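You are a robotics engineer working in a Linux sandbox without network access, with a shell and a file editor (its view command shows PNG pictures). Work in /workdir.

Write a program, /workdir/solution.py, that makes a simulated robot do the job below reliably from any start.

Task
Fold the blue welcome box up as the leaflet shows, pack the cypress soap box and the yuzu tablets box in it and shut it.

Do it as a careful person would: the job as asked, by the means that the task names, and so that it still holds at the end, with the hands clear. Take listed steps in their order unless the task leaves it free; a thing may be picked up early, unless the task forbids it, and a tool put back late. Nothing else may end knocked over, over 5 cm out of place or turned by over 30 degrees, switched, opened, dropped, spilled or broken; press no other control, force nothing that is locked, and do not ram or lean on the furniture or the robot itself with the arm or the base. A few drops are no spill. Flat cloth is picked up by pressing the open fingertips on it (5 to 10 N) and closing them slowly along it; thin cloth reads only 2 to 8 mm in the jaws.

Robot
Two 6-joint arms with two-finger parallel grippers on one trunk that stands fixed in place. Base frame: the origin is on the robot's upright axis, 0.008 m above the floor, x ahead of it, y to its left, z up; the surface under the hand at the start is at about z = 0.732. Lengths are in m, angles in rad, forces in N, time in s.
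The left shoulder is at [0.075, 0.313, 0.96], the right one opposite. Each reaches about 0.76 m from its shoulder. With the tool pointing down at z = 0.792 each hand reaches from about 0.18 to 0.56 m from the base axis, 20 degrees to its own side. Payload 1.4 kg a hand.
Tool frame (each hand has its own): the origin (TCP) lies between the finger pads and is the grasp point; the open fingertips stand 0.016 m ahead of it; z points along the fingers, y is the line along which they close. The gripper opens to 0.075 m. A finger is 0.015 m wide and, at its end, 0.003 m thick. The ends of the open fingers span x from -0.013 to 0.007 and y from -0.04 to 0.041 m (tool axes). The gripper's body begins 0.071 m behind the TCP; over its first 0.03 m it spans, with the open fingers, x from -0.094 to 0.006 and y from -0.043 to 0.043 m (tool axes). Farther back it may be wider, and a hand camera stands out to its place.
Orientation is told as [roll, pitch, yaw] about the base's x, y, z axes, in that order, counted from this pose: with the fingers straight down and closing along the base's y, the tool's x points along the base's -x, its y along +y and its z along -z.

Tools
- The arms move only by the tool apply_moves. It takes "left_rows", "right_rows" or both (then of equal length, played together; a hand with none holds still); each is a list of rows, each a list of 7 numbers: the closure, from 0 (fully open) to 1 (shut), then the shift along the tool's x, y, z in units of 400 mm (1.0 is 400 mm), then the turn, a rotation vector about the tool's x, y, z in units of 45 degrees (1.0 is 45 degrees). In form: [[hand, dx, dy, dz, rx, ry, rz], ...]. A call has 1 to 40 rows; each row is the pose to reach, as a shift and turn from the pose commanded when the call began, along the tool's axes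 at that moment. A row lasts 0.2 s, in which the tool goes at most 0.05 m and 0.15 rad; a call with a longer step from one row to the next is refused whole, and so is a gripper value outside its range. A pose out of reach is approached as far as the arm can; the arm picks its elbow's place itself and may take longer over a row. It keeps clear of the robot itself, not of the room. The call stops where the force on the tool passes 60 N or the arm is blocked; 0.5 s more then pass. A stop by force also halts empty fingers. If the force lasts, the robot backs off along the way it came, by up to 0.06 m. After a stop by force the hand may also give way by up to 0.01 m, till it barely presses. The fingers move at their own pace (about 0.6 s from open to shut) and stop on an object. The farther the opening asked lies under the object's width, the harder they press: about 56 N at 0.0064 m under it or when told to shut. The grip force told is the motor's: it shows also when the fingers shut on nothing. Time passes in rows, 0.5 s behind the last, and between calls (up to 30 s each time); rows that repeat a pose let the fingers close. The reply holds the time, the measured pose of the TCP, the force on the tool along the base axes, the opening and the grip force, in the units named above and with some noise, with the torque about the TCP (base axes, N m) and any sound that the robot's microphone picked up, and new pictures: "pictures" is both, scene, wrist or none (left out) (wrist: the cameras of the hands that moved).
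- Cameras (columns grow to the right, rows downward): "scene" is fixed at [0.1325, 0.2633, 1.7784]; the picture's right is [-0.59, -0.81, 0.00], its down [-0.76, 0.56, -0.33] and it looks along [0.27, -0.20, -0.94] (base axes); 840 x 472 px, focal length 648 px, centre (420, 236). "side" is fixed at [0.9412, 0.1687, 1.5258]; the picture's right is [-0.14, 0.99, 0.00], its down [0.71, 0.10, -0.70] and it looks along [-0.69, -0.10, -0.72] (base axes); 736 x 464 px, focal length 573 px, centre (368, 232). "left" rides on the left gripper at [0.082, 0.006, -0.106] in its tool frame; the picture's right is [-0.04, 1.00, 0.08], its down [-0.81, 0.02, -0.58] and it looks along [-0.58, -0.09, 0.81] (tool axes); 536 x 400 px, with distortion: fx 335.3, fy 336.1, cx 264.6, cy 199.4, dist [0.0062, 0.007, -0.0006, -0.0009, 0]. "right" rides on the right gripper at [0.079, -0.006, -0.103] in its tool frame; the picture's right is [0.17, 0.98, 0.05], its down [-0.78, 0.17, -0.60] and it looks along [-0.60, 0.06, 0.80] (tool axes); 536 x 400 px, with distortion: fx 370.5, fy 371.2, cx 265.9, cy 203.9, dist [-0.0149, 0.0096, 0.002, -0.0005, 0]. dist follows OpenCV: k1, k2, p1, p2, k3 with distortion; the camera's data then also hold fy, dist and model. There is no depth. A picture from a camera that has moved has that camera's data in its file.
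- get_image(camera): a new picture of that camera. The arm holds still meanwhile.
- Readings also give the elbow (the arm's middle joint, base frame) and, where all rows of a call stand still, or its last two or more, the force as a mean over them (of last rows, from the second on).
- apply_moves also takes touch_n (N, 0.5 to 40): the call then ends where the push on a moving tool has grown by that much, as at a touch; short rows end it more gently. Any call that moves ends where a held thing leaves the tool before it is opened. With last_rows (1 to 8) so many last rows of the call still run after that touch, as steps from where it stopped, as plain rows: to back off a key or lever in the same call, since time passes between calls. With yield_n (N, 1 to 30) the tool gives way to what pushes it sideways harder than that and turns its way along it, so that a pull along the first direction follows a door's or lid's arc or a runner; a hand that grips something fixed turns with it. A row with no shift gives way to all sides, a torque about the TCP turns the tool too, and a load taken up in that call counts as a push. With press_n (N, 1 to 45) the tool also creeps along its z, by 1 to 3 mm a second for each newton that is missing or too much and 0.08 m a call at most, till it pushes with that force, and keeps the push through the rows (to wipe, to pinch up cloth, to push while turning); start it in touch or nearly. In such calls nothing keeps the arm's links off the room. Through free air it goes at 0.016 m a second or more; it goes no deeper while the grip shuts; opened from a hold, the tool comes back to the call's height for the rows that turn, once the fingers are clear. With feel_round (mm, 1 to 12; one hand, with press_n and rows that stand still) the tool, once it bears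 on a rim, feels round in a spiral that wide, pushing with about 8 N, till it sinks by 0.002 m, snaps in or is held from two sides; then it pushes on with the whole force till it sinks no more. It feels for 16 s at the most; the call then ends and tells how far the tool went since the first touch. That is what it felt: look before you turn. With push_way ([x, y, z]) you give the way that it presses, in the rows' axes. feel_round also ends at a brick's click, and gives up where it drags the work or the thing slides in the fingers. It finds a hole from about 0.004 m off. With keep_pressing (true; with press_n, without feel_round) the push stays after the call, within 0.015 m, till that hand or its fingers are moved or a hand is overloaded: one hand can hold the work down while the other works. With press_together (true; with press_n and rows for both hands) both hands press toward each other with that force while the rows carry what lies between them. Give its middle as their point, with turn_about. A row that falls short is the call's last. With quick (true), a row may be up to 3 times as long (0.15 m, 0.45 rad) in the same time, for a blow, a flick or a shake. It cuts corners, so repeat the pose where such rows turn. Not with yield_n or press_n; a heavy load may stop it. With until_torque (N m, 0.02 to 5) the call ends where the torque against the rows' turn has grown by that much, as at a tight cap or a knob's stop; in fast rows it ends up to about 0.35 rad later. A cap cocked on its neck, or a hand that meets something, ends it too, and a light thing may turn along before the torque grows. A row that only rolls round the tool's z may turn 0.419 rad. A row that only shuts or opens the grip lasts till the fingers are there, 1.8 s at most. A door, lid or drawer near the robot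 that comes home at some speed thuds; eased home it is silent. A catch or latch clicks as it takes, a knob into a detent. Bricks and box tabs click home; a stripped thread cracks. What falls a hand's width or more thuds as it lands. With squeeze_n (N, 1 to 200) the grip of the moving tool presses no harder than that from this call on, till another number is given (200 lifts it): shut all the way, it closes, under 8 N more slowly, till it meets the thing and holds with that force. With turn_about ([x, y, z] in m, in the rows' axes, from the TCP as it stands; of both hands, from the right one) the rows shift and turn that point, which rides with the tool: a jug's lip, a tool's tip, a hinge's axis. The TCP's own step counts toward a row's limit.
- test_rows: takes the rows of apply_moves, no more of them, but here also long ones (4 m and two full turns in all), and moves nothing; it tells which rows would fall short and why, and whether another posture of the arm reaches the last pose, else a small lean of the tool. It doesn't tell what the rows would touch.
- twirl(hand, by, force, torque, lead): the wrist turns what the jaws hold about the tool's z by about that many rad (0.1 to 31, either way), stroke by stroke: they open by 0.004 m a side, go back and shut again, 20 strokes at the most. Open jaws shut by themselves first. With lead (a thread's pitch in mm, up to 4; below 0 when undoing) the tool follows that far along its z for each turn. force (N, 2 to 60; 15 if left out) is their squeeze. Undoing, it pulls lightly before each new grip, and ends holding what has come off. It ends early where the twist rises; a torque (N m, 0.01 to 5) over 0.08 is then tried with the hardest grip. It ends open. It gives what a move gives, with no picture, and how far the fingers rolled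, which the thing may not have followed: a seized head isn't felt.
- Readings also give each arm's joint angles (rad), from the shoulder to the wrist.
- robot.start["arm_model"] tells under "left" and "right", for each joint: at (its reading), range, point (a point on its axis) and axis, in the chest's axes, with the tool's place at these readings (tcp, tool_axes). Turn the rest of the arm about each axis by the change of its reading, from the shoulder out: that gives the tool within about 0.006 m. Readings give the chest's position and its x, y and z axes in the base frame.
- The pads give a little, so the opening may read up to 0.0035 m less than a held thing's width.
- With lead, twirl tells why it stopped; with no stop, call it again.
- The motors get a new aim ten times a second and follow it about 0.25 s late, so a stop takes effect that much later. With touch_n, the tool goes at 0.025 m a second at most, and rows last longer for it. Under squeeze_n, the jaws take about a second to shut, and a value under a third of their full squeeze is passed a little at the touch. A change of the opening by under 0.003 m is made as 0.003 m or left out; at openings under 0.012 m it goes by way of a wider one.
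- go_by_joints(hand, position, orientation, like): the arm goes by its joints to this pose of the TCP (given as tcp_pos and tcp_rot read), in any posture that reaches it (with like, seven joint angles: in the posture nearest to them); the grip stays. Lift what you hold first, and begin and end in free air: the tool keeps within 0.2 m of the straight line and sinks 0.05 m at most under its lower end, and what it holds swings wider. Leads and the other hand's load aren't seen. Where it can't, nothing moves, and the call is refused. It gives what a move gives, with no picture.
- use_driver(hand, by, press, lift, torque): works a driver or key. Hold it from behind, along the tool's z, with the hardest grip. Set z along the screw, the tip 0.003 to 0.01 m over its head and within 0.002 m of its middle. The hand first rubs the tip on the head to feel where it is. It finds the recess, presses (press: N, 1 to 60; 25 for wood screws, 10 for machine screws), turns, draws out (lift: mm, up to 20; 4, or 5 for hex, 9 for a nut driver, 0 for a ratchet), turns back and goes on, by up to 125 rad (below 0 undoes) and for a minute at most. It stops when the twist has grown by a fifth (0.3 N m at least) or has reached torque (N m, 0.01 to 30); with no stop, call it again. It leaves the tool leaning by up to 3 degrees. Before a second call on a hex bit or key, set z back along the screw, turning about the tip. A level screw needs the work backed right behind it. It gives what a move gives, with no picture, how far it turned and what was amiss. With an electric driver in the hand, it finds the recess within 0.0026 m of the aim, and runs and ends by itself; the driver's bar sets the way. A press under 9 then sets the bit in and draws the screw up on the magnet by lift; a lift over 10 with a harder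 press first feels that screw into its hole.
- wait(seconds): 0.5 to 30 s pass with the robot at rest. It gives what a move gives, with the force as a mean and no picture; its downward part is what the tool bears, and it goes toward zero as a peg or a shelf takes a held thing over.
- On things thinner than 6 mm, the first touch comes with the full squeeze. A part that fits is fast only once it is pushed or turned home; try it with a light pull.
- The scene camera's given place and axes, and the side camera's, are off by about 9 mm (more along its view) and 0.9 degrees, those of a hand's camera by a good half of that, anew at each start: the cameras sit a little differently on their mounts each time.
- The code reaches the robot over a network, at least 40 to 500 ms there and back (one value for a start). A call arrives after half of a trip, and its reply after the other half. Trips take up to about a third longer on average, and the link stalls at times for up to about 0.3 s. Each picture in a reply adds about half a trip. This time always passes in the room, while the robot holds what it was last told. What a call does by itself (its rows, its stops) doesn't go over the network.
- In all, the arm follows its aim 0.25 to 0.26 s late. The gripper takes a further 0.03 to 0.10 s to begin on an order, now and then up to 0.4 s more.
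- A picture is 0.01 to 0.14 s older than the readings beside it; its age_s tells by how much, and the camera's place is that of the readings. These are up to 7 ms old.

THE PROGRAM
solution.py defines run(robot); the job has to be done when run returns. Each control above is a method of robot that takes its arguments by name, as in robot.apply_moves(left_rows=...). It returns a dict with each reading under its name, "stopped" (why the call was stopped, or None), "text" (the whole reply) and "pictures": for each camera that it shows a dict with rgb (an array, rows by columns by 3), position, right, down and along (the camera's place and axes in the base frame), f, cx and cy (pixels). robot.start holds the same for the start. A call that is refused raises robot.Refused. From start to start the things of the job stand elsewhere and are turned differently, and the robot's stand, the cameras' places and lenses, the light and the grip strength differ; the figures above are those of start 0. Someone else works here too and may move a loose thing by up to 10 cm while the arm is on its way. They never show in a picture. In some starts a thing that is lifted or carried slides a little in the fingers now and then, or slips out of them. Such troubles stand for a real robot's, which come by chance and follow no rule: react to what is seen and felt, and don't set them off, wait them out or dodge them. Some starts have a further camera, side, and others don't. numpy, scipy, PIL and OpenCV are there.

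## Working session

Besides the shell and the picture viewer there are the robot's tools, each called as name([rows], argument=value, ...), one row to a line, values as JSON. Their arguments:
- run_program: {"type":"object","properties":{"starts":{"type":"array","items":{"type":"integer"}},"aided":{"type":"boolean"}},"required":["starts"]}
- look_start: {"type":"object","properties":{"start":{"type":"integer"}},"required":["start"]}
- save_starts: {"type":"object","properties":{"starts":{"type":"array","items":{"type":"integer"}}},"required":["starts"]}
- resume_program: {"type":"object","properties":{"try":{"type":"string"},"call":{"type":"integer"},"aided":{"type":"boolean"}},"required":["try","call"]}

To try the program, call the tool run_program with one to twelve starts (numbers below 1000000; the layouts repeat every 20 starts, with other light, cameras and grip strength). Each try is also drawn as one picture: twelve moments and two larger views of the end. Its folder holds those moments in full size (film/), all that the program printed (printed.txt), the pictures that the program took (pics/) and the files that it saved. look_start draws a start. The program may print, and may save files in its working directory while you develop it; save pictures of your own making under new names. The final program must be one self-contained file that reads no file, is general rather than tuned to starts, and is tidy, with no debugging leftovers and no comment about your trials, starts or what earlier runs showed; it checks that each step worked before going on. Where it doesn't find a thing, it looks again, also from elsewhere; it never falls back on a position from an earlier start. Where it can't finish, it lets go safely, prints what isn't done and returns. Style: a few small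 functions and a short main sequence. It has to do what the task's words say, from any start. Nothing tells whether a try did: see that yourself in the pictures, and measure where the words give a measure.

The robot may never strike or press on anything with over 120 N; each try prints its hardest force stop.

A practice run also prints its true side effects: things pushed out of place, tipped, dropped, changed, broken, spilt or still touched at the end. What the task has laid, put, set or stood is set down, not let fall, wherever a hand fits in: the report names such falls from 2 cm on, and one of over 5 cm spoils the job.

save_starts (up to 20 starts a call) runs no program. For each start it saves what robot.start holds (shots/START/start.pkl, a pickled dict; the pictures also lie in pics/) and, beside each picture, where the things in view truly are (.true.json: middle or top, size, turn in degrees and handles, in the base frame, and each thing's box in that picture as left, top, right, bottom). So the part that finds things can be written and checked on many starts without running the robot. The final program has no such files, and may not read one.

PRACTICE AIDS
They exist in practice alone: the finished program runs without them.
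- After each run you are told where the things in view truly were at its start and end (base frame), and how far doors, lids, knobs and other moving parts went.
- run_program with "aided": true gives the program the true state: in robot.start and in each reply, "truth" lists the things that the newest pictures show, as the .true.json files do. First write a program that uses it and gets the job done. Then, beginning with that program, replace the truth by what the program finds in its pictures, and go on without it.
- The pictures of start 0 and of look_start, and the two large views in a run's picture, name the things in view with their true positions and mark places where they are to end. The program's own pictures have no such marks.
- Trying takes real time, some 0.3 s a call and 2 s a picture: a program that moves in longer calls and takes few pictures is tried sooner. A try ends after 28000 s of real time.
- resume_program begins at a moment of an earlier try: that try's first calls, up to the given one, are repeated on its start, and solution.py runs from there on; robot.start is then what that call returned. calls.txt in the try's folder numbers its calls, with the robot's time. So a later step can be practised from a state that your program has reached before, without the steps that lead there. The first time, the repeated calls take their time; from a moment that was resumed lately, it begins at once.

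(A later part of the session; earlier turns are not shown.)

```bash
cd /workdir && wc -l src/*.py && cat dev/mk.sh dev/hook.py dev/tr.sh
```

```text
  115 src/a_geo.py
   84 src/b_box.py
  150 src/c_see.py
  125 src/d_arm.py
  195 src/e_rig.py
   73 src/f_items.py
  285 src/g_fold.py
  137 src/h_pack.py
   97 src/i_shut.py
   20 src/z_main.py
 1281 total
#!/bin/bash
# mk.sh [python assignments: RESUME=('046_start9',120) STOP='pry' PICS=('roll_side',)]
cd /workdir; (cat src/*.py dev/hook.py; echo "RESUME, STOP, PICS = None, None, ()"; for a in "$@"; do echo "$a"; done) > solution.py; python3 -m py_compile solution.py


# ================================================================ DEV HOOK
import pickle, time, glob, sys, os, traceback
np.set_printoptions(precision=1, suppress=True, linewidth=200)
TN = {'front': 'front wall', 'back': 'back wall', 'lid': 'lid', 'tuck': 'tuck flap'}
for _h in HANDS:
    TN.update({f'{_h} {a}': f'{_h} {b}' for a, b in (('front ear', 'front ear'), ('back ear', 'back ear'), ('outer', 'outer wall'), ('top', 'wall top'), ('inner', 'inner wall'), ('wing', 'lid wing'))})
KNOWN = ('time', 'left_', 'right_', 'left joints', 'right joints', 'chest', 'taken', 'stops so far')
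def ints(v): return ','.join(str(int(round(x))) for x in v)
def short(k): return ''.join(w[0] for w in k.split()) if ' ' in k else k
def xyw(m): return np.r_[m[:2, 3], to_vec(m[:3, :3])[2]]
class D:
    log, truth, n, W, rig, shown, lines, states, t0 = [], {}, 0, None, None, {}, [], {}, time.time()
def say(s, level=0):
    D.lines.append((level, D.n, s))
    with open('trace.txt', 'a') as f: f.write(f"{level} {D.n} {s}\n")
def where():
    f = sys._getframe(); o = []
    while f:
        if f.f_code.co_name not in ('where', 'note', 'call', 'play', 'go', 'view', 'run', 'attempt', 'dev_attempt', 'dev_play', 'dev_look', '<listcomp>', '<genexpr>', '<dictcomp>', 'carry_to'):
            return f'{f.f_code.co_name}+{f.f_lineno - f.f_code.co_firstlineno}'
        f = f.f_back
def tfolds(): return {'floor': D.truth.get('blue welcome box', {}).get('tilt', 0), **{k: D.truth.get('blue welcome box ' + v, {}).get('now', 0.) for k, v in TN.items()}}
def tpose(name, deg=0):
    t = D.truth.get(name)
    if t is None: return None
    m = pose(rz(t['yaw'] + deg), (*1000 * np.array(t['centre'][:2]), TABLE))
    return m if D.W is None else D.W @ m
def tbox(): return tpose('blue welcome box', 90)
class Proxy:
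    def __init__(self, robot): self._r, self.start, self.Refused = robot, robot.start, robot.Refused; self.note(robot.start)
    def note(self, reply):
        for t in reply.get('truth') or []: D.truth[t['name']] = t
        for l in reply['text'].split('\n'):
            if not l.startswith(KNOWN): say(f"! {where()} {l.replace('out of reach, approached as far as the arm can', '')[:140]}", int('left the tool' in l))
    def __getattr__(self, k):
        def call(**a):
            if k == 'apply_moves' and any(where().startswith(p) for p in PICS): a['pictures'] = 'both'
            r = getattr(self._r, k)(**a); D.n += 1; self.note(r); D.reply = r
            return r
        return call
def record(rig, kind, **k):
    D.log.append(dict(kind=kind, n=D.n, tag=where(), frame=rig.frame, place=rig.place, folds=dict(rig.folds), tbox=tbox(), tfolds=tfolds(), items={n: (tpose(n), D.truth[n]) for n in D.truth if n.endswith(('soap box', 'tablets box'))},
                      qs={h: a.q for h, a in rig.arms.items()}, ws={h: a.width for h, a in rig.arms.items()}, **k))
_play, _view, _look, _attempt, _spot, _find, _fb = Rig.play, Rig.view, Rig.look, attempt, spot_items, find_items, find_blank
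def dev_play(rig, rows, options):
    last = rows[:40][-1]
    try: return _play(rig, rows, options)
    finally:
        record(rig, 'move')
        for c, p in (D.reply.get('pictures') or {}).items():
            if c != 'side': record(rig, 'pic', cam=c, pic=p, camera=rig.scene if c == 'scene' else rig.arms[c].camera(p))
        f = tfolds(); ch = {k: v for k, v in f.items() if abs(v - D.shown.get(k, 0)) > 1.5}; D.shown.update(ch)
        e = ' '.join(f"{h[0]} {ints(rig.own(h, a.tip())[:3, 3])} e{ints((rig.own(h, a.tip()) - rig.own(h, last[h].tip))[:3, 3])}" + (f" w{a.width:.0f}" if abs(a.width - last[h].effort[0]) > 2 else '') for h, a in rig.arms.items() if h in last)
        b = xyw(inv(rig.place) @ tbox()) if D.truth and D.W is not None else [0]
        say(f"{where()} {' '.join(f'{short(k)}={v:.0f}' for k, v in ch.items())}|{'box ' + ints(b) if max(map(abs, b)) > 2.5 else ''}| {e}", 1)
def dev_view(rig, camera):
    v = _view(rig, camera); record(rig, 'pic', cam=camera, pic=v.pic, camera=v.camera); D.log[-1]['tag'] = sys._getframe(1).f_code.co_name + ' ' + sys._getframe(2).f_code.co_name
    return v
def dev_look(rig, *choices, hands=HANDS):
    before = rig.place, dict(rig.folds); t = time.time()
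    try: _look(rig, *choices, hands=hands)
    finally:
        record(rig, 'look', before=before, choices=choices, hands=hands); f = tfolds(); names = {k for c in choices for d in c for k in d} - {'floor'}
        if D.truth: say(f"  look {ints(xyw(rig.place))} e{ints(xyw(inv(tbox()) @ rig.place))} " + ' '.join(f'{short(k)}{f[k]:.0f}{v - f[k]:+.0f}' for k, v in rig.folds.items() if k in names or abs(v - f[k]) > (4 if ' ' not in k else 15) or abs(f[k] - D.lastf.get(k, 0)) > 4))
        else: say(f"  look {ints(xyw(rig.place))} " + ' '.join(f'{short(k)}{v:.0f}' for k, v in rig.folds.items() if k in names))
        D.lastf = f
D.lastf = {}
def snapshot(rig):
    D.states[D.n] = pickle.dumps(dict(time=D.reply.get('time'), step=D.step, W=D.W, truth=D.truth, rig={k: v for k, v in vars(rig).items() if k not in ('robot', 'arms')}, arms={h: dict(vars(a), told=tuple(a.told)) for h, a in rig.arms.items()}))
def dev_attempt(rig, action, *args):
    if action.__name__ == STOP: raise SystemExit
    snapshot(rig); say(f"{action.__name__} {' '.join(str(a) for a in args if isinstance(a, (str, int)))}")
    def act(*a):
        try: action(*a)
        except Trouble as e: say(f'TROUBLE {e}'); raise
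    o = _attempt(rig, act, *args)
    if action.__name__ in ('put_in', 'set_aside', 'close_lid') and D.truth:
        say('  ' + ' '.join(f"{n[0]} {ints(xyw(inv(tbox()) @ tpose(n)))} z{1000 * (t['foot_top_z'][0] - D.truth['blue welcome box']['foot_top_z'][0]):.0f} t{t['tilt']}" for n, t in D.truth.items() if n.endswith(('soap box', 'tablets box'))))
    return o
def item_text(i):
    T = [tpose(n) for n in D.truth if n.endswith(('soap box', 'tablets box'))]
    e = min((xyw(inv(t) @ i.place) for t in T), key=lambda e: norm(e[:2])) if T else None
    return f"{i.score:.2f}@{ints(i.place[:2, 3])}" + (f" e{ints([*e[:2], (e[2] + 90) % 180 - 90])}" if e is not None and norm(e[:2]) < 40 else '')
def spot_items(rig, count):
    o = _spot(rig, count); say('  spot ' + ' | '.join(map(item_text, o))); return o
def find_items(view, centre, reach, *a):
    o = _find(view, centre, reach, *a)
    if reach < 200: say('  near ' + ' | '.join(map(item_text, o[:2])))
    return o
def find_blank(rig):
    _fb(rig); say(f'blank {ints(xyw(rig.place))}')
Rig.play, Rig.view, Rig.look, attempt = dev_play, dev_view, dev_look, dev_attempt
def run(robot):
    first = 0
    try:
        if 'arm_model' in robot.start and not RESUME: rig = Rig(Proxy(robot))
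        else:
            S = pickle.load(open(glob.glob(f'/workdir/runs/{RESUME[0]}*')[0] + '/states.pkl', 'rb')); s = pickle.loads(S[RESUME[1]])
            rig = Rig.__new__(Rig); rig.goal = 380.; vars(rig).update(s['rig']); rig.arms = {}; D.W, D.truth, D.n, first = s['W'], s['truth'], RESUME[1], s['step']; D.reply = robot.start; D.shown = tfolds()
            for h, v in s['arms'].items(): rig.arms[h] = Arm.__new__(Arm); vars(rig.arms[h]).update(v, told=Row(*v['told']))
            rig.robot = Proxy(robot); rig.folds.update(FIX)
        D.rig = rig
        for D.step in range(first, len(STEPS)):
            STEPS[D.step][1](rig)
            if D.step == 0:
                if D.truth: D.W = rig.place @ inv(tbox())
                say('cal ' + ' '.join(f'{ints(a.offsets)} m{ints(a.mount[:3, 3])}' for a in rig.arms.values()) + (f' W{ints(xyw(inv(HOME) @ D.W @ HOME))}' if D.truth else '')); snapshot(rig)
        say('DONE')
    except Trouble as e: say(f'FAILED {e}')
    except SystemExit: say('STOP')
    except Exception: say('CRASH ' + traceback.format_exc()[-700:].replace('\n', ' // '))
    finally:
        print(D.lines[-1][2], round(time.time() - D.t0), 's')
        pickle.dump(D.states, open('states.pkl', 'wb'))
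        pickle.dump(dict(log=D.log, arms={h: dict(vars(a), told=None) for h, a in D.rig.arms.items()}), open('log.pkl', 'wb'))
FIX = {}
#!/bin/bash
# tr.sh RUN [from to]: summary, or all lines between two calls
for d in /workdir/runs/$1*; do
if [ -z "$2" ]; then echo "== $(basename $d)"; grep '^0' $d/trace.txt | cut -d' ' -f2- | awk '{ if ($2=="look"||$2=="near") { $1=""; printf "%s", $0 } else printf "\n%s", $0 } END {print ""}' | sed 's/ look / > /g'
else awk -v a=$2 -v b=$3 '$2>=a && $2<=b' $d/trace.txt | cut -d' ' -f2-; fi; done
```

```bash
cd /workdir && cat src/a_geo.py src/b_box.py src/c_see.py
```

```text
"""Folds the mailer box, packs the two small boxes in it and shuts it.

Lengths are in mm, angles in degrees, forces in N; poses are 4x4 matrices. The box frame lies on the table under the
middle of the box's floor, with x toward the lid. Moves are written for the left hand and mirrored for the right.
"""
import re
from collections import namedtuple
from contextlib import suppress

import cv2
import numpy as np
from scipy.ndimage import uniform_filter1d
from scipy.spatial.transform import Rotation

inv, norm = np.linalg.inv, np.linalg.norm
HANDS = ('left', 'right')
SIDE = {'left': 1, 'right': -1}
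OTHER = {'left': 'right', 'right': 'left'}
DOWN = np.diag([-1., 1., -1.])


def turn(axis, deg):
    x, y, z = axis
    k = np.array([[0, -z, y], [z, 0, -x], [-y, x, 0]], float)
    a = np.radians(deg)
    return np.eye(3) + np.sin(a) * k + (1 - np.cos(a)) * k @ k


def rx(deg):
    return turn((1, 0, 0), deg)


def ry(deg):
    return turn((0, 1, 0), deg)


def rz(deg):
    return turn((0, 0, 1), deg)


def from_vec(v):
    n = norm(v)
    return turn(np.asarray(v) / n, n) if n > 1e-12 else np.eye(3)


def to_vec(r):
    return Rotation.from_matrix(r).as_rotvec(degrees=True)


def pose(r=np.eye(3), p=(0, 0, 0)):
    m = np.eye(4)
    m[:3, :3], m[:3, 3] = r, p
    return m


def nudge(v):
    """The pose for a shift v[:3] and a rotation vector v[3:]."""
    return pose(from_vec(v[3:6]), v[:3])


def about(point, axis, deg):
    r = turn(axis, deg)
    return pose(r, point - r @ point)


def carry(m, points):
    return np.asarray(points, float) @ m[:3, :3].T + m[:3, 3]


def between(a, b, s):
    return pose(a[:3, :3] @ from_vec(s * to_vec(a[:3, :3].T @ b[:3, :3])), a[:3, 3] * (1 - s) + b[:3, 3] * s)


def gap(a, b):
    """The distance and the angle between two poses."""
    return norm(a[:3, 3] - b[:3, 3]), norm(to_vec(a[:3, :3].T @ b[:3, :3]))


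def read_pose(reply, hand):
    r = Rotation.from_euler('xyz', reply[hand + '_tcp_rot']).as_matrix()
    return pose(r @ DOWN, 1000 * np.array(reply[hand + '_tcp_pos']))


def camera_pose(pic):
    r = Rotation.from_matrix(np.stack([pic['right'], pic['down'], pic['along']], 1)).as_matrix()
    return pose(r, 1000 * np.array(pic['position']))


def project(pic, cam, points):
    p = (np.asarray(points, float) - cam[:3, 3]) @ cam[:3, :3]
    z = np.maximum(p[..., 2], 1.)
    x, y = p[..., 0] / z, p[..., 1] / z
    k1, k2, p1, p2 = pic.get('dist', np.zeros(5))[:4]
    r = np.minimum(x * x + y * y, 2.)
    f, near = 1 + k1 * r + k2 * r * r, r < 2
    x, y = (x * f + near * (2 * p1 * x * y + p2 * (r + 2 * x * x)),
            y * f + near * (p1 * (r + 2 * y * y) + 2 * p2 * x * y))
    return np.stack([pic['f'] * x + pic['cx'] - .5, pic.get('fy', pic['f']) * y + pic['cy'] - .5], -1)


def sample(image, uv):
    uv = np.clip(uv, -1e4, 1e4).astype(np.float32)
    return cv2.remap(image, uv[..., 0], uv[..., 1], cv2.INTER_LINEAR)


def solve(residuals, sigma, tolerance, x):
    """Robust least squares with a prior of zero +- sigma: the parameters and their information matrix."""
    prior = np.diag(np.power(sigma, -2.))
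    for _ in range(3):
        r = residuals(x)
        j = np.stack([(residuals(x + .01 * e) - r) / .01 for e in np.eye(len(x))], 1)
        weighted = j.T / (1 + (r / tolerance) ** 2)
        information = weighted @ j + prior
        x = x - np.linalg.solve(information, weighted @ r + prior @ x)
    return x, information


# ---------------------------------------------------------------- the box's shape

CARD = 3.


def cut_blank():
    """name: (parent, a point on the crease, the crease's axis, outline) for each panel of the flat blank."""
    def both(half):
        return half + [(x, -y) for x, y in half[::-1]]

    tuck = [(209, 77.3), (238, 77.3), (246.5, 76), (254.5, 70.8), (259.6, 62.7), (260.9, 54)]
    ear = [(54.8, 90), (54.8, 134.7), (57.8, 137.7), (91.7, 137.7), (106, 113.2), (107.9, 90)]
    wing = [(111.2, 82.2), (117.6, 99.8), (128.1, 112.1), (140, 121.9), (155, 131.1), (185.9, 131.1), (202.4, 82.2)]
    panels = {'floor': (None, (0, 1, 0), both([(51.5, 93.2), (-51.5, 93.2)])),
              'front': ('floor', (0, 1, 0), both([(-51.5, 90), (-109.4, 90)])),
              'back': ('floor', (0, -1, 0), both([(51.5, 90), (109.5, 90)])),
              'lid': ('back', (0, -1, 0), both([(109.5, 82.2), (209, 82.2)])),
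              'tuck': ('lid', (0, -1, 0), both(tuck))}
    for hand, s in SIDE.items():
        for name, parent, outline in (
                ('front ear', 'front', [(-x, y) for x, y in ear]), ('back ear', 'back', ear), ('wing', 'lid', wing),
                ('outer', 'floor', [(-52.8, 93.2), (-52.8, 151.4), (52.8, 151.4), (52.8, 93.2)]),
                ('top', hand + ' outer', [(-49, 151.4), (-49, 158.1), (49, 158.1), (49, 151.4)]),
                ('inner', hand + ' top', [(-48.8, 158.1), (-46, 214.6), (46, 214.6), (48.8, 158.1)])):
            panels[f'{hand} {name}'] = (parent, (s, 0, 0), [(x, s * y) for x, y in outline])
    return {name: (parent, np.r_[outline[0], 0.], axis, np.c_[outline, np.zeros(len(outline))])
            for name, (parent, axis, outline) in panels.items()}


PANELS = cut_blank()


def card_surfaces():
    """The planes that bound the panels (plane, blue or not, panel) and points on their rims (point, tangent, panel)."""
    planes, rims = [], []
    for n, (name, (_, _, _, outline)) in enumerate(PANELS.items()):
        creases = [(p, axis) for other, (parent, p, axis, _) in PANELS.items() if name in (other, parent)]
        planes += [(0, 0, s, -CARD / 2, 1, n) for s in (1, -1)]
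        for a, b in zip(outline, np.roll(outline, 1, 0)):
            along = (b - a) / norm(b - a)
            out = np.cross(along, (0, 0, 1))
            out *= np.sign(out @ (a - outline.mean(0)))
            planes.append((*out, -out @ a, any(norm(np.cross([a - p, b - p], axis)) < .1 for p, axis in creases), n))
            rims += [(*p[:2], s * CARD / 2, *along, n) for s in (1, -1)
                     for p in np.linspace(a, b, int(norm(b - a) / 5) + 2)[1:-1]]
    planes, rims = np.array(planes), np.array(rims)
    return planes[:, :4], planes[:, 4] > 0, planes[:, 5].astype(int), rims[:, :3], rims[:, 3:6], rims[:, 6].astype(int)


PLANES, PLANE_BLUE, PLANE_PANEL, RIM, RIM_ALONG, RIM_PANEL = card_surfaces()


def panel_poses(folds):
    """Each panel's pose in the box frame at these angles of the creases."""
    poses = {None: pose(p=(0, 0, CARD / 2))}
    for name, (parent, point, axis, _) in PANELS.items():
        poses[name] = poses[parent] @ about(point, axis, folds[name]) if folds.get(name) else poses[parent]
    return {name: poses[name] for name in PANELS}


def outlines(place, folds):
    return [carry(place @ m, PANELS[name][3]) for name, m in panel_poses(folds).items()]


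def rim_points(folds, which, ahead=0.):
    m = np.array(list(panel_poses(folds).values()))[RIM_PANEL[which]]
    return np.einsum('nij,nj->ni', m[:, :3, :3], RIM[which] + ahead * RIM_ALONG[which]) + m[:, :3, 3]


def meets_blue(folds, eye, rays):
    """Whether each ray first meets a blue face of the card, and not a brown cut edge or nothing."""
    planes = np.einsum('ni,nij->nj', PLANES, inv(list(panel_poses(folds).values()))[PLANE_PANEL])
    slope = (planes[:, :3] @ rays.T).astype(np.float32) + 1e-9
    depth = -(planes @ np.r_[eye, 1]).astype(np.float32)[:, None] / slope
    nearest, blue = np.full(len(rays), np.inf), np.zeros(len(rays), bool)
    for n in range(len(PANELS)):
        own = PLANE_PANEL == n
        entries = np.where(slope[own] < 0, depth[own], 0)
        entry = entries.max(0)
        hit = entry < np.minimum(nearest, np.where(slope[own] > 0, depth[own], np.inf).min(0))
        nearest[hit], blue[hit] = entry[hit], PLANE_BLUE[own][entries[:, hit].argmax(0)]
    return blue


# ---------------------------------------------------------------- seeing

CELL = 2.
MAP = np.stack(np.meshgrid(np.arange(-100, 900, CELL), np.arange(-700, 700, CELL), 0., indexing='ij'), -1)[:, :, 0]


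def cells(points):
    """Where points lie in MAP, as OpenCV's columns and rows."""
    return np.round((points - MAP[0, 0])[:, 1::-1] / CELL).astype(np.int32)


class View:
    """A picture and the pose of its camera."""

    def __init__(self, pic, camera):
        self.pic, self.camera = pic, camera
        rgb = pic['rgb'].astype(np.float32)
        soft = cv2.GaussianBlur(rgb, (0, 0), .7)
        self.tint = rgb[..., 2] - rgb[..., 0]
        self.blue = np.clip((soft[..., 2] - soft[..., 0]) / (soft.sum(2) + 30) / .12, -1, 1)

    def borders(self, camera, folds):
        """The rim points at which blue should end, their pixels and the outward normals there."""
        which = np.arange(len(RIM))
        points, ahead = rim_points(folds, which), rim_points(folds, which, 1.)
        rays = points - camera[:3, 3]
        aside = np.cross(rays, ahead - points)
        aside *= (.5 / self.pic['f'] * norm(rays, axis=1) / (norm(aside, axis=1) + 1e-9))[:, None]
        inner, outer = meets_blue(folds, camera[:3, 3], np.r_[rays - aside, rays + aside]).reshape(2, -1)
        uv, on, off = project(self.pic, camera, [points, ahead, points + aside * (1. * inner - outer)[:, None]])
        normals = (on - uv)[:, ::-1] * (1, -1)
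        normals *= (np.sign(((off - uv) * normals).sum(1)) / (norm(normals, axis=1) + 1e-9))[:, None]
        keep = (inner != outer) & (uv > 6).all(1) & (uv < np.subtract(self.blue.shape[::-1], 7)).all(1)
        return which[keep], uv[keep], normals[keep]

    def edges(self, camera, folds, reach):
        """Like borders, but with the pixels at which blue does end, looked for within reach."""
        which, uv, normals = self.borders(camera, folds)
        if not len(which):
            return which, uv, normals
        steps = np.arange(-reach - 2.5, reach + 2.6, .5)
        lines, along = uv[:, None] + steps[:, None] * normals[:, None], normals[:, None, ::-1] * (1, -1)
        tint, blue = (sum(sample(m, lines + k * along) for k in (-1, 0, 1)) / 3 for m in (self.tint, self.blue))
        drop = tint[:, 2:-6] - tint[:, 6:-2]
        ends = (blue[:, :-8] > .6) & (np.minimum(blue[:, 6:-2], blue[:, 8:]) < .2)
        i, k = np.arange(len(uv)), np.argmax((drop * ends)[:, 1:-1], 1) + 1
        a, b, c = drop[i, k - 1], drop[i, k], drop[i, k + 1]
        offset = steps[k + 4] + .25 * (a - c) / np.minimum(a - 2 * b + c, -1e-3)
        seen = uv + offset[:, None] * normals
        across, aside = (np.abs(seen @ d.T - (uv * d).sum(1)) for d in (normals, along[:, 0]))
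        rivals = (normals @ normals.T > .8) & (aside < 5) & (across < np.abs(offset)[:, None] - 1)
        found = ends[i, k] & (b >= np.maximum(a, c)) & (b > 8) & ~rivals.any(1)
        return which[found], seen[found], normals[found]

    def support(self, place, folds):
        """How well the picture bears out the box's borders."""
        _, uv, normals = self.borders(inv(place) @ self.camera, folds)
        if not len(uv):
            return 0.
        inner, *outer = np.maximum(sample(self.blue, np.array([uv + k * normals for k in (-1.8, .8, 1.6)])), 0)
        return np.sum(inner * (1 - 1.7 * np.minimum(*outer)) - .3)

    def from_above(self, image, height):
        """An image of this view, laid out on MAP at that height."""
        return sample(image, project(self.pic, self.camera, MAP + (0, 0, height)))


def fit_edges(views, model, sigma, reaches):
    """Fits x so that model(x), each view's camera in the box frame and the folds, explains the edges seen.

    Gives x, its information matrix and the number of rim points that agree."""
    x = np.zeros(len(sigma))
    for reach in reaches:
        cameras, folds = model(x)
        found = [view.edges(camera, folds, reach) for view, camera in zip(views, cameras)]

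        def misses(y):
            cameras, folds = model(y)
            return np.concatenate([((project(view.pic, camera, rim_points(folds, which)) - uv) * normals).sum(1)
                                   for view, camera, (which, uv, normals) in zip(views, cameras, found)])

        x, information = solve(misses, sigma, reach / 4, x)
    return x, information, np.sum(np.abs(misses(x)) < .8)


def search_box(view, place, folds, reach, turns):
    """The place near this one at which the box's silhouette covers the blue in the picture best, and how well."""
    half = int(300 / CELL)
    (column, row), = cells(place[None, :3, 3])
    size = 2 * (half + int(reach / CELL)) + 1
    blue = cv2.getRectSubPix(view.from_above(view.blue, place[2, 3]), (size, size), (float(column), float(row)))
    eye, found = view.camera[:3, 3] - place[:3, 3], []
    for deg in turns:
        turned, shape = pose(rz(deg) @ place[:3, :3]), np.zeros((2 * half + 1,) * 2, np.float32)
        for p in outlines(turned, folds):
            shadow = eye + (p - eye) * eye[2] / (eye[2] - p[:, 2:])
            cv2.fillConvexPoly(shape, np.round(shadow[:, 1::-1] / CELL + half).astype(np.int32), 1)
        pattern = 2 * shape - cv2.dilate(shape, np.ones((17, 17)))
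        _, score, _, at_cell = cv2.minMaxLoc(cv2.matchTemplate(blue, pattern, cv2.TM_CCORR))
        shift = CELL * (np.array(at_cell[::-1]) - int(reach / CELL))
        found.append((pose(p=place[:3, 3] + (*shift, 0)) @ turned, score / np.abs(pattern).sum()))
    return max(found, key=lambda f: f[1])


def fit_camera(view, place, spread):
    """The camera's pose over the flat blank and its information matrix, or None; its aim may be off by spread."""
    inside = np.zeros(MAP.shape[:2], np.uint8)
    for p in outlines(place, {}):
        cv2.fillConvexPoly(inside, cells(p), 1)
    signs = (2. * inside - cv2.dilate(inside, np.ones((21, 21))))[::4, ::4]
    points, signs = MAP[::4, ::4][signs != 0] + (0, 0, place[2, 3] + CARD), signs[signs != 0]
    camera = view.camera
    for limit in (spread, spread / 4):
        tilts = np.linspace(-limit, limit, 11)
        camera = max((camera @ nudge((0, 0, 0, a, b, c)) for a in tilts for b in tilts for c in tilts[1::2]),
                     key=lambda m: sample(view.blue, project(view.pic, m, points[None]))[0] @ signs)
    camera = inv(place) @ camera
    x, information, count = fit_edges([view], lambda y: ([camera @ nudge(y)], {}), [15] * 3 + [3] * 3, (14, 9, 5, 3, 2))
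    return (camera @ nudge(x), information) if count > 60 else None


def fit_box(views, place, folds):
    """The box's place and folds from a close guess at them, and the number of rim points that agree."""
    def state(y):
        return place @ pose(rz(y[2]), (*y[:2], 0)), {name: deg + d for (name, deg), d in zip(folds.items(), y[3:])}

    def model(y):
        moved, bent = state(y)
        return [inv(moved) @ view.camera for view in views], bent

    x, _, count = fit_edges(views, model, [10, 10, 5] + [2] * len(folds), (8, 4, 2, 2))
    return *state(x), count


def track_box(views, place, folds, choices):
    """The box's place and folds now, from what they were; each of the choices lists what some folds may have become."""
    def refine(place, folds):
        for _ in range(2):
            for choice in choices:
                folds = max(({**folds, **change} for change in choice),
                            key=lambda f: sum(view.support(place, f) for view in views))
            place, folds, count = fit_box(views, place, folds)
        return place, folds, count

    guesses = [place, search_box(views[0], place, folds, 130, range(-40, 41, 2))[0]]
    if np.less(gap(*guesses), (5, 2.5)).all():
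        guesses.pop()
    return max((refine(guess, folds) for guess in guesses), key=lambda fit: fit[2])
```

```bash
cd /workdir && cat src/d_arm.py src/e_rig.py
```

```text
# ---------------------------------------------------------------- the arms

TIP = 16.3
OPEN = 75.
MIRROR = np.diag([1., -1., 1., 1.])
JOINTS = [0, 1, 3, 4, 5, 6]
MASSES = np.array([.1, 1.47, .98, .47, .4, .65])  # kg, of the link behind each joint
SAG = np.array([0, .05, .05, .35, .1, 0])  # degrees per N m that the joints' readings miss
PLAY = np.array([0, 0, 0, .12, .1, 0])
STIFFNESS = np.array([80, 80, 80, 30, 15, 15])  # N m per rad
ERRORS = np.array([2] * 6 + [15] * 3 + [1] * 3 + [3, 3, 6] + [.5] * 3)  # of the joints, the base and the camera's mount
Row = namedtuple('Row', 'q tool tip effort')


class Trouble(Exception):
    """A step has gone wrong."""


class Arm:
    """An arm's kinematics, its calibration and what it was last told."""

    def __init__(self, start, hand):
        model, chest = start['arm_model'][hand], np.array(start['chest position'])
        self.zero, self.range = (np.degrees(model[k])[JOINTS] for k in ('at', 'range'))
        self.points = 1000 * (np.array(model['point'])[JOINTS] + chest)
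        self.axes = np.array([a / norm(a) for a in np.array(model['axis'])[JOINTS]])
        self.tool = pose(Rotation.from_matrix(np.array(model['tool_axes']).T).as_matrix(), 1000 * (model['tcp'] + chest))
        self.hand, self.offsets, self.base, self.mount = hand, np.zeros(6), np.eye(4), np.eye(4)
        self.read(start)
        self.settle(self.width)

    def read(self, reply):
        rounded = np.degrees(reply[self.hand + '_joint angles'])[JOINTS]
        self.q = self.inverse(read_pose(reply, self.hand), rounded)[0]
        self.width = 1000 * reply[self.hand + '_gripper_width']

    def settle(self, width):
        """Takes the measured pose as the commanded one, as the robot does after a stop."""
        self.told = Row(self.q, self.forward(self.q)[0], self.tip(), np.r_[width, 0, 0, 0])

    def forward(self, q):
        """The tool's pose, and a point and the axis of each joint."""
        m, points, axes = np.eye(4), [], []
        for point, axis, deg in zip(self.points, self.axes, q - self.zero):
            m = m @ about(point, axis, deg)
            points.append(carry(m, point))
            axes.append(m[:3, :3] @ axis)
        return m @ self.tool, np.array(points), np.array(axes)

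    def inverse(self, goal, q):
        """The joint angles near q for a pose of the tool, and by how much they miss it."""
        for _ in range(30):
            m, points, axes = self.forward(q)
            miss = np.r_[goal[:3, 3] - m[:3, 3], 3 * to_vec(goal[:3, :3] @ m[:3, :3].T)]
            if norm(miss) < .02:
                break
            j = np.vstack([np.radians(np.cross(axes, m[:3, 3] - points)).T, 3 * axes.T])
            step = np.linalg.solve(j.T @ j + 1e-3 * np.eye(6), j.T @ miss)
            q = np.clip(q + step * min(1, 25 / np.abs(step).max()), *self.range.T)
        return q, norm(miss)

    def bend(self, q):
        """How far the joints give under the arm's own weight, beyond their readings."""
        tool, p, axes = self.forward(q)
        middles = np.array([p[1], *(p[1:4] + p[2:5]) / 2, p[5], carry(tool, (-44, 0, -85))])
        load = np.array([np.cross(MASSES[j:] @ (middles[j:] - p[j]), (0, 0, -.00981)) @ axes[j] for j in range(6)])
        return SAG * load + PLAY * np.tanh(load / .03)

    def tip(self):
        """The true pose of the point between the fingertips."""
        return self.base @ self.forward(self.q + self.offsets + self.bend(self.q))[0] @ pose(p=(0, 0, TIP))

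    def bracket(self, pic):
        """The camera's pose on the tool, as its data give it."""
        return inv(self.forward(self.q)[0]) @ camera_pose(pic)

    def camera(self, pic):
        return self.tip() @ pose(p=(0, 0, -TIP)) @ self.bracket(pic) @ self.mount

    def command(self, tip, push, q):
        """The joint angles to ask for so that the tip is at that pose and pushes with that force, and the miss."""
        tip = inv(self.base) @ tip
        true, miss = self.inverse(tip @ pose(p=(0, 0, -TIP)), q + self.offsets)
        _, points, axes = self.forward(true)
        torques = np.cross(axes, tip[:3, 3] - points) @ (push @ self.base[:3, :3]) / 1000
        return true - self.offsets - self.bend(true - self.offsets) + torques * (np.degrees(1 / STIFFNESS) + SAG), miss

    def row(self, tip, effort, q):
        q, miss = self.command(tip, effort[1:], q)
        if miss > 25:
            raise Trouble(f'a pose is out of the {self.hand} hand\'s reach')
        return Row(q, self.forward(q)[0], tip, effort)

    def encode(self, row):
        m = inv(self.told.tool) @ row.tool
        return np.r_[np.clip(1 - row.effort[0] / OPEN, 0, 1), m[:3, 3] / 400, to_vec(m[:3, :3]) / 45].tolist()

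    def room(self, tip):
        """The margin that a pose of the tip leaves to the joints' limits and to the stand's beam."""
        q, miss = self.command(tip, np.zeros(3), np.array([0., 40, 80, 50, 90, 0]))
        parts = carry(self.forward(q)[0], [(-44, 0, -78), (90, 0, -118)])
        beam = np.hypot(parts[:, 0] - 145, np.maximum(parts[:, 2] - 880, 0)) - (79, 55)
        return min(*(q - self.range[:, 0]), *(self.range[:, 1] - q), *beam) - miss

    def calibrate(self, sightings, place):
        """Fits the joints' offsets, the base and the camera's mount to pictures of the flat blank."""
        def camera(x, q, bracket):
            return nudge(x[6:12]) @ inv(place) @ self.forward(q + x[:6])[0] @ bracket @ nudge(x[12:])

        def misses(x):
            slips = [(weight, inv(seen) @ camera(x, q, bracket)) for q, bracket, seen, weight in fits]
            return np.concatenate([weight @ np.r_[m[:3, 3], to_vec(m[:3, :3])] for weight, m in slips])

        x, fits = np.zeros(18), []
        for q, bracket, pic in sightings:
            fit = fit_camera(View(pic, place @ camera(x, q, bracket)), place, 4 if len(fits) > 2 else 14)
            if fit:
                spread = .64 * inv(fit[1]) + np.diag([.3] * 3 + [.08] * 3) ** 2
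                fits.append((q, bracket, fit[0], np.linalg.cholesky(inv(spread)).T))
                x, _ = solve(misses, ERRORS, 3 if len(fits) > 4 else 100, x)
        if len(fits) < 6 or np.median(np.abs(misses(x))) > 2:
            return None
        return x[:6], place @ nudge(x[6:12]) @ inv(place), nudge(x[12:])


# ---------------------------------------------------------------- moving and looking

def at(x, y, z, yaw=-90., out=0., back=0., lean=0., width=0., spot=(0, 0, 0), push=(0, 0, 0)):
    """A waypoint: the pose that puts a spot near the tip (tool axes) at x, y, z, and the effort (opening and push).

    The hand leans toward its own side by out, toward the robot by back and toward its camera by lean."""
    tip = pose(ry(-back) @ rx(-out) @ rz(yaw) @ ry(-lean) @ DOWN, (x, y, z)) @ pose(p=np.negative(spot))
    return tip, np.r_[width, push].astype(float)


def shifted(way, *shift):
    return pose(p=shift) @ way[0], way[1]


def pushing(way, *push):
    return way[0], np.r_[way[1][0], push]


def opened(way, width):
    return way[0], np.r_[width, way[1][1:]]


def mirrored(hand, m):
    return m if hand == 'left' else MIRROR @ m @ MIRROR


TABLE = 740.
HOME = pose(p=(380, 0, TABLE))  # where the box is folded
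PARK = at(-105, 225, 175, yaw=-60, out=20, width=OPEN)
AWAY = at(-180, 530, 210, yaw=-30, width=OPEN)


class Rig:
    """The robot with its arms and cameras, and the box as it was last seen."""

    def __init__(self, robot):
        self.robot, self.arms = robot, {hand: Arm(robot.start, hand) for hand in HANDS}
        self.scene = camera_pose(robot.start['pictures']['scene'])
        self.frame, self.place, self.folds, self.heard = HOME, HOME, dict.fromkeys(PANELS, 0.), ''
        self.goal = HOME[0, 3]

    def in_place(self):
        """Whether the box lies straight ahead, at the distance that is its goal for now."""
        return np.less(np.abs([self.place[0, 3] - self.goal, self.place[1, 3], gap(self.place, HOME)[1]]), (12, 20, 4)).all()

    def own(self, hand, m):
        """A pose as it is written in that hand's waypoints."""
        return mirrored(hand, inv(self.frame) @ m)

    def here(self, hand):
        """The hand's last waypoint, without its push."""
        told = self.arms[hand].told
        return pushing((self.own(hand, told.tip), told.effort), 0, 0, 0)

    def room(self, hand, way):
        return self.arms[hand].room(self.frame @ mirrored(hand, way[0]))

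    def plan(self, ways, step):
        """Rows, each for all hands that move, on straight lines through the waypoints."""
        rows = [{hand: self.arms[hand].told for hand in ways}]
        for i in range(max(map(len, ways.values()))):
            was, goals = rows[-1], {}
            for hand, way in ways.items():
                tip, (width, x, y, z) = way[min(i, len(way) - 1)]
                goals[hand] = self.frame @ mirrored(hand, tip), np.r_[width, self.frame[:3, :3] @ (x, SIDE[hand] * y, z)]
            count = 1 + int(max(max(*np.divide(gap(was[hand].tip, tip), (step, 7)), norm((effort - was[hand].effort)[1:]) / 6)
                                for hand, (tip, effort) in goals.items()))
            for s in np.arange(1, count + 1) / count:
                rows.append({hand: self.arms[hand].row(between(was[hand].tip, tip, s),
                                                       was[hand].effort * (1 - s) + effort * s, rows[-1][hand].q)
                             for hand, (tip, effort) in goals.items()})
        return rows[1:]

    def bridge(self, rows):
        """The rows with more of them between those that lie too far apart for the robot."""
        out = [{hand: self.arms[hand].told for hand in rows[0]}]
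        for row in rows:
            was = out[-1]
            count = 1 + int(max(max(np.divide(gap(was[hand].tool, r.tool), (45, 7.8))) for hand, r in row.items()))
            for s in np.arange(1, count + 1) / count:
                angles = {hand: was[hand].q * (1 - s) + r.q * s for hand, r in row.items()}
                out.append({hand: row[hand]._replace(q=q, tool=self.arms[hand].forward(q)[0]) for hand, q in angles.items()})
        return out[1:]

    def go(self, hand, way, other=None, step=35., hold=0, **options):
        """Moves a hand, and with it the other one, through waypoints and holds the last for so many rows."""
        rows = self.plan({h: w if isinstance(w, list) else [w] for h, w in ((hand, way), (OTHER[hand], other)) if w}, step)
        rows += rows[-1:] * hold
        while rows:
            rows, options = self.play(self.bridge(rows), options), {}

    def play(self, rows, options):
        """Sends one call's worth of rows and gives those that remain."""
        told = {hand: arm.told for hand, arm in self.arms.items()}
        reply = self.robot.apply_moves(**{hand + '_rows': [self.arms[hand].encode(row[hand]) for row in rows[:40]]
                                          for hand in rows[0]}, **options)
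        self.heard += ' '.join(re.findall(r'heard.*', reply['text']))
        for hand, arm in self.arms.items():
            arm.read(reply)
            arm.told = rows[:40][-1].get(hand, told[hand])
            if reply['stopped'] or f'{hand} hand out of reach' in reply['text']:
                arm.settle(arm.told.effort[0])
        if not reply['stopped']:
            return rows[40:]
        done = re.search(r'in row (\d+)', reply['text'])
        if not done or 'left the tool' not in reply['text']:
            raise Trouble(f"a move was stopped: {reply['stopped']}")
        return [{**told, **row} for row in rows[int(done.group(1)):] or rows[-1:]]

    def park(self, way=PARK):
        self.frame = HOME
        self.go('left', way, way, hold=1, squeeze_n=200)

    def retreat(self):
        """Lets go and lifts both hands off the work."""
        slack = [opened(self.here(hand), min(OPEN, arm.width + 10)) for hand, arm in self.arms.items()]
        self.go('left', *([way] * 3 + [shifted(way, 0, 0, max(0, 150 - way[0][2, 3]))] for way in slack), squeeze_n=200)
        self.park()

    def view(self, camera):
        pic = self.robot.get_image(camera=camera)['pictures'][camera]
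        return View(pic, self.scene if camera == 'scene' else self.arms[camera].camera(pic))

    def look(self, *choices, hands=HANDS):
        """Sees where the box is and how it is folded, and makes its frame that of the next moves."""
        views = [self.view(camera) for camera in ('scene', *hands)]
        self.place, self.folds, count = track_box(views, self.place, self.folds, choices)
        self.frame = self.place
        if count < 80:
            raise Trouble('the box is not to be seen')


def angles(name, low, high):
    return [{name: deg} for deg in range(low, high + 1, 3)]


def find_blank(rig):
    """Finds the flat blank in the scene camera, and that camera's true pose over it."""
    for way in (AWAY, shifted(AWAY, 150, -100, 50), PARK):
        rig.park(way)
        view = rig.view('scene')
        place, score = search_box(view, pose(p=(340, 0, TABLE)), {}, 280, range(-70, 71, 2))
        fit = score > .55 and fit_camera(view, place, 1)
        if fit:
            rig.place, rig.scene = place, place @ fit[0]
            return
    raise Trouble('the flat box is not to be seen')


SURVEY = [(-90, 10, 0, 150), (-90, -20, 20, 90), (-60, 0, -15, 150), (-30, 25, 0, 90), (0, 0, 10, 150), (0, 45, -15, 150),
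          (0, -20, -15, 90), (40, 25, 20, 90), (45, 55, -10, 150), (80, 55, 20, 100), (80, 20, 0, 150), (80, 25, 30, 150)]


def survey(rig, hand):
    """Pictures of the blank from a hand's camera at each of SURVEY's yaws, leans and heights."""
    arm, pic, sightings = rig.arms[hand], rig.view(hand).pic, []
    eye = pose(p=(0, 0, -TIP)) @ arm.bracket(pic)

    def in_view(way):
        uv = project(pic, inv(rig.place) @ HOME @ mirrored(hand, way[0]) @ eye, RIM) / pic['rgb'].shape[1::-1]
        return np.all((uv > .04) & (uv < (.96, .75)), 1).sum()

    for yaw, out, back, z in SURVEY:
        ways = [at(x - HOME[0, 3], y, z, yaw, out, back, width=OPEN)
                for x in range(240, 450, 40) for y in range(-120, 330, 40) if np.hypot(x, y) < 450]
        way = next((w for w in sorted(ways, key=in_view, reverse=True) if rig.room(hand, w) > 8), None)
        if way:
            rig.go(hand, way, hold=2)
            pic = rig.view(hand).pic
            sightings.append((arm.q + arm.bend(arm.q), arm.bracket(pic), pic))
    rig.go(hand, [at(-60, 250, 190, yaw=20, width=OPEN), AWAY])
    return sightings


def calibrate(rig):
    """Finds the blank and measures both arms' errors against it."""
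    for _ in range(3):
        find_blank(rig)
        fits = {hand: arm.calibrate(survey(rig, hand), rig.place) for hand, arm in rig.arms.items()}
        now = track_box([rig.view('scene')], rig.place, {}, [])[0]
        if all(fits.values()) and gap(now, rig.place)[0] < 2:
            break
    else:
        raise Trouble('the arms could not be measured against the box')
    for hand, arm in rig.arms.items():
        arm.offsets, arm.base, arm.mount = fits[hand]
    tip = HOME @ at(-60, 0, 50)[0]
    read = [arm.row(mirrored(hand, tip), np.zeros(4), arm.q).tool[:2, 3] for hand, arm in rig.arms.items()]
    centred = pose(p=(*np.mean(read, 0) - tip[:2, 3], 0))
    rig.place, rig.scene = centred @ rig.place, centred @ rig.scene
    for arm in rig.arms.values():
        arm.base = centred @ arm.base
        arm.told = arm.told._replace(tip=arm.tip())
```

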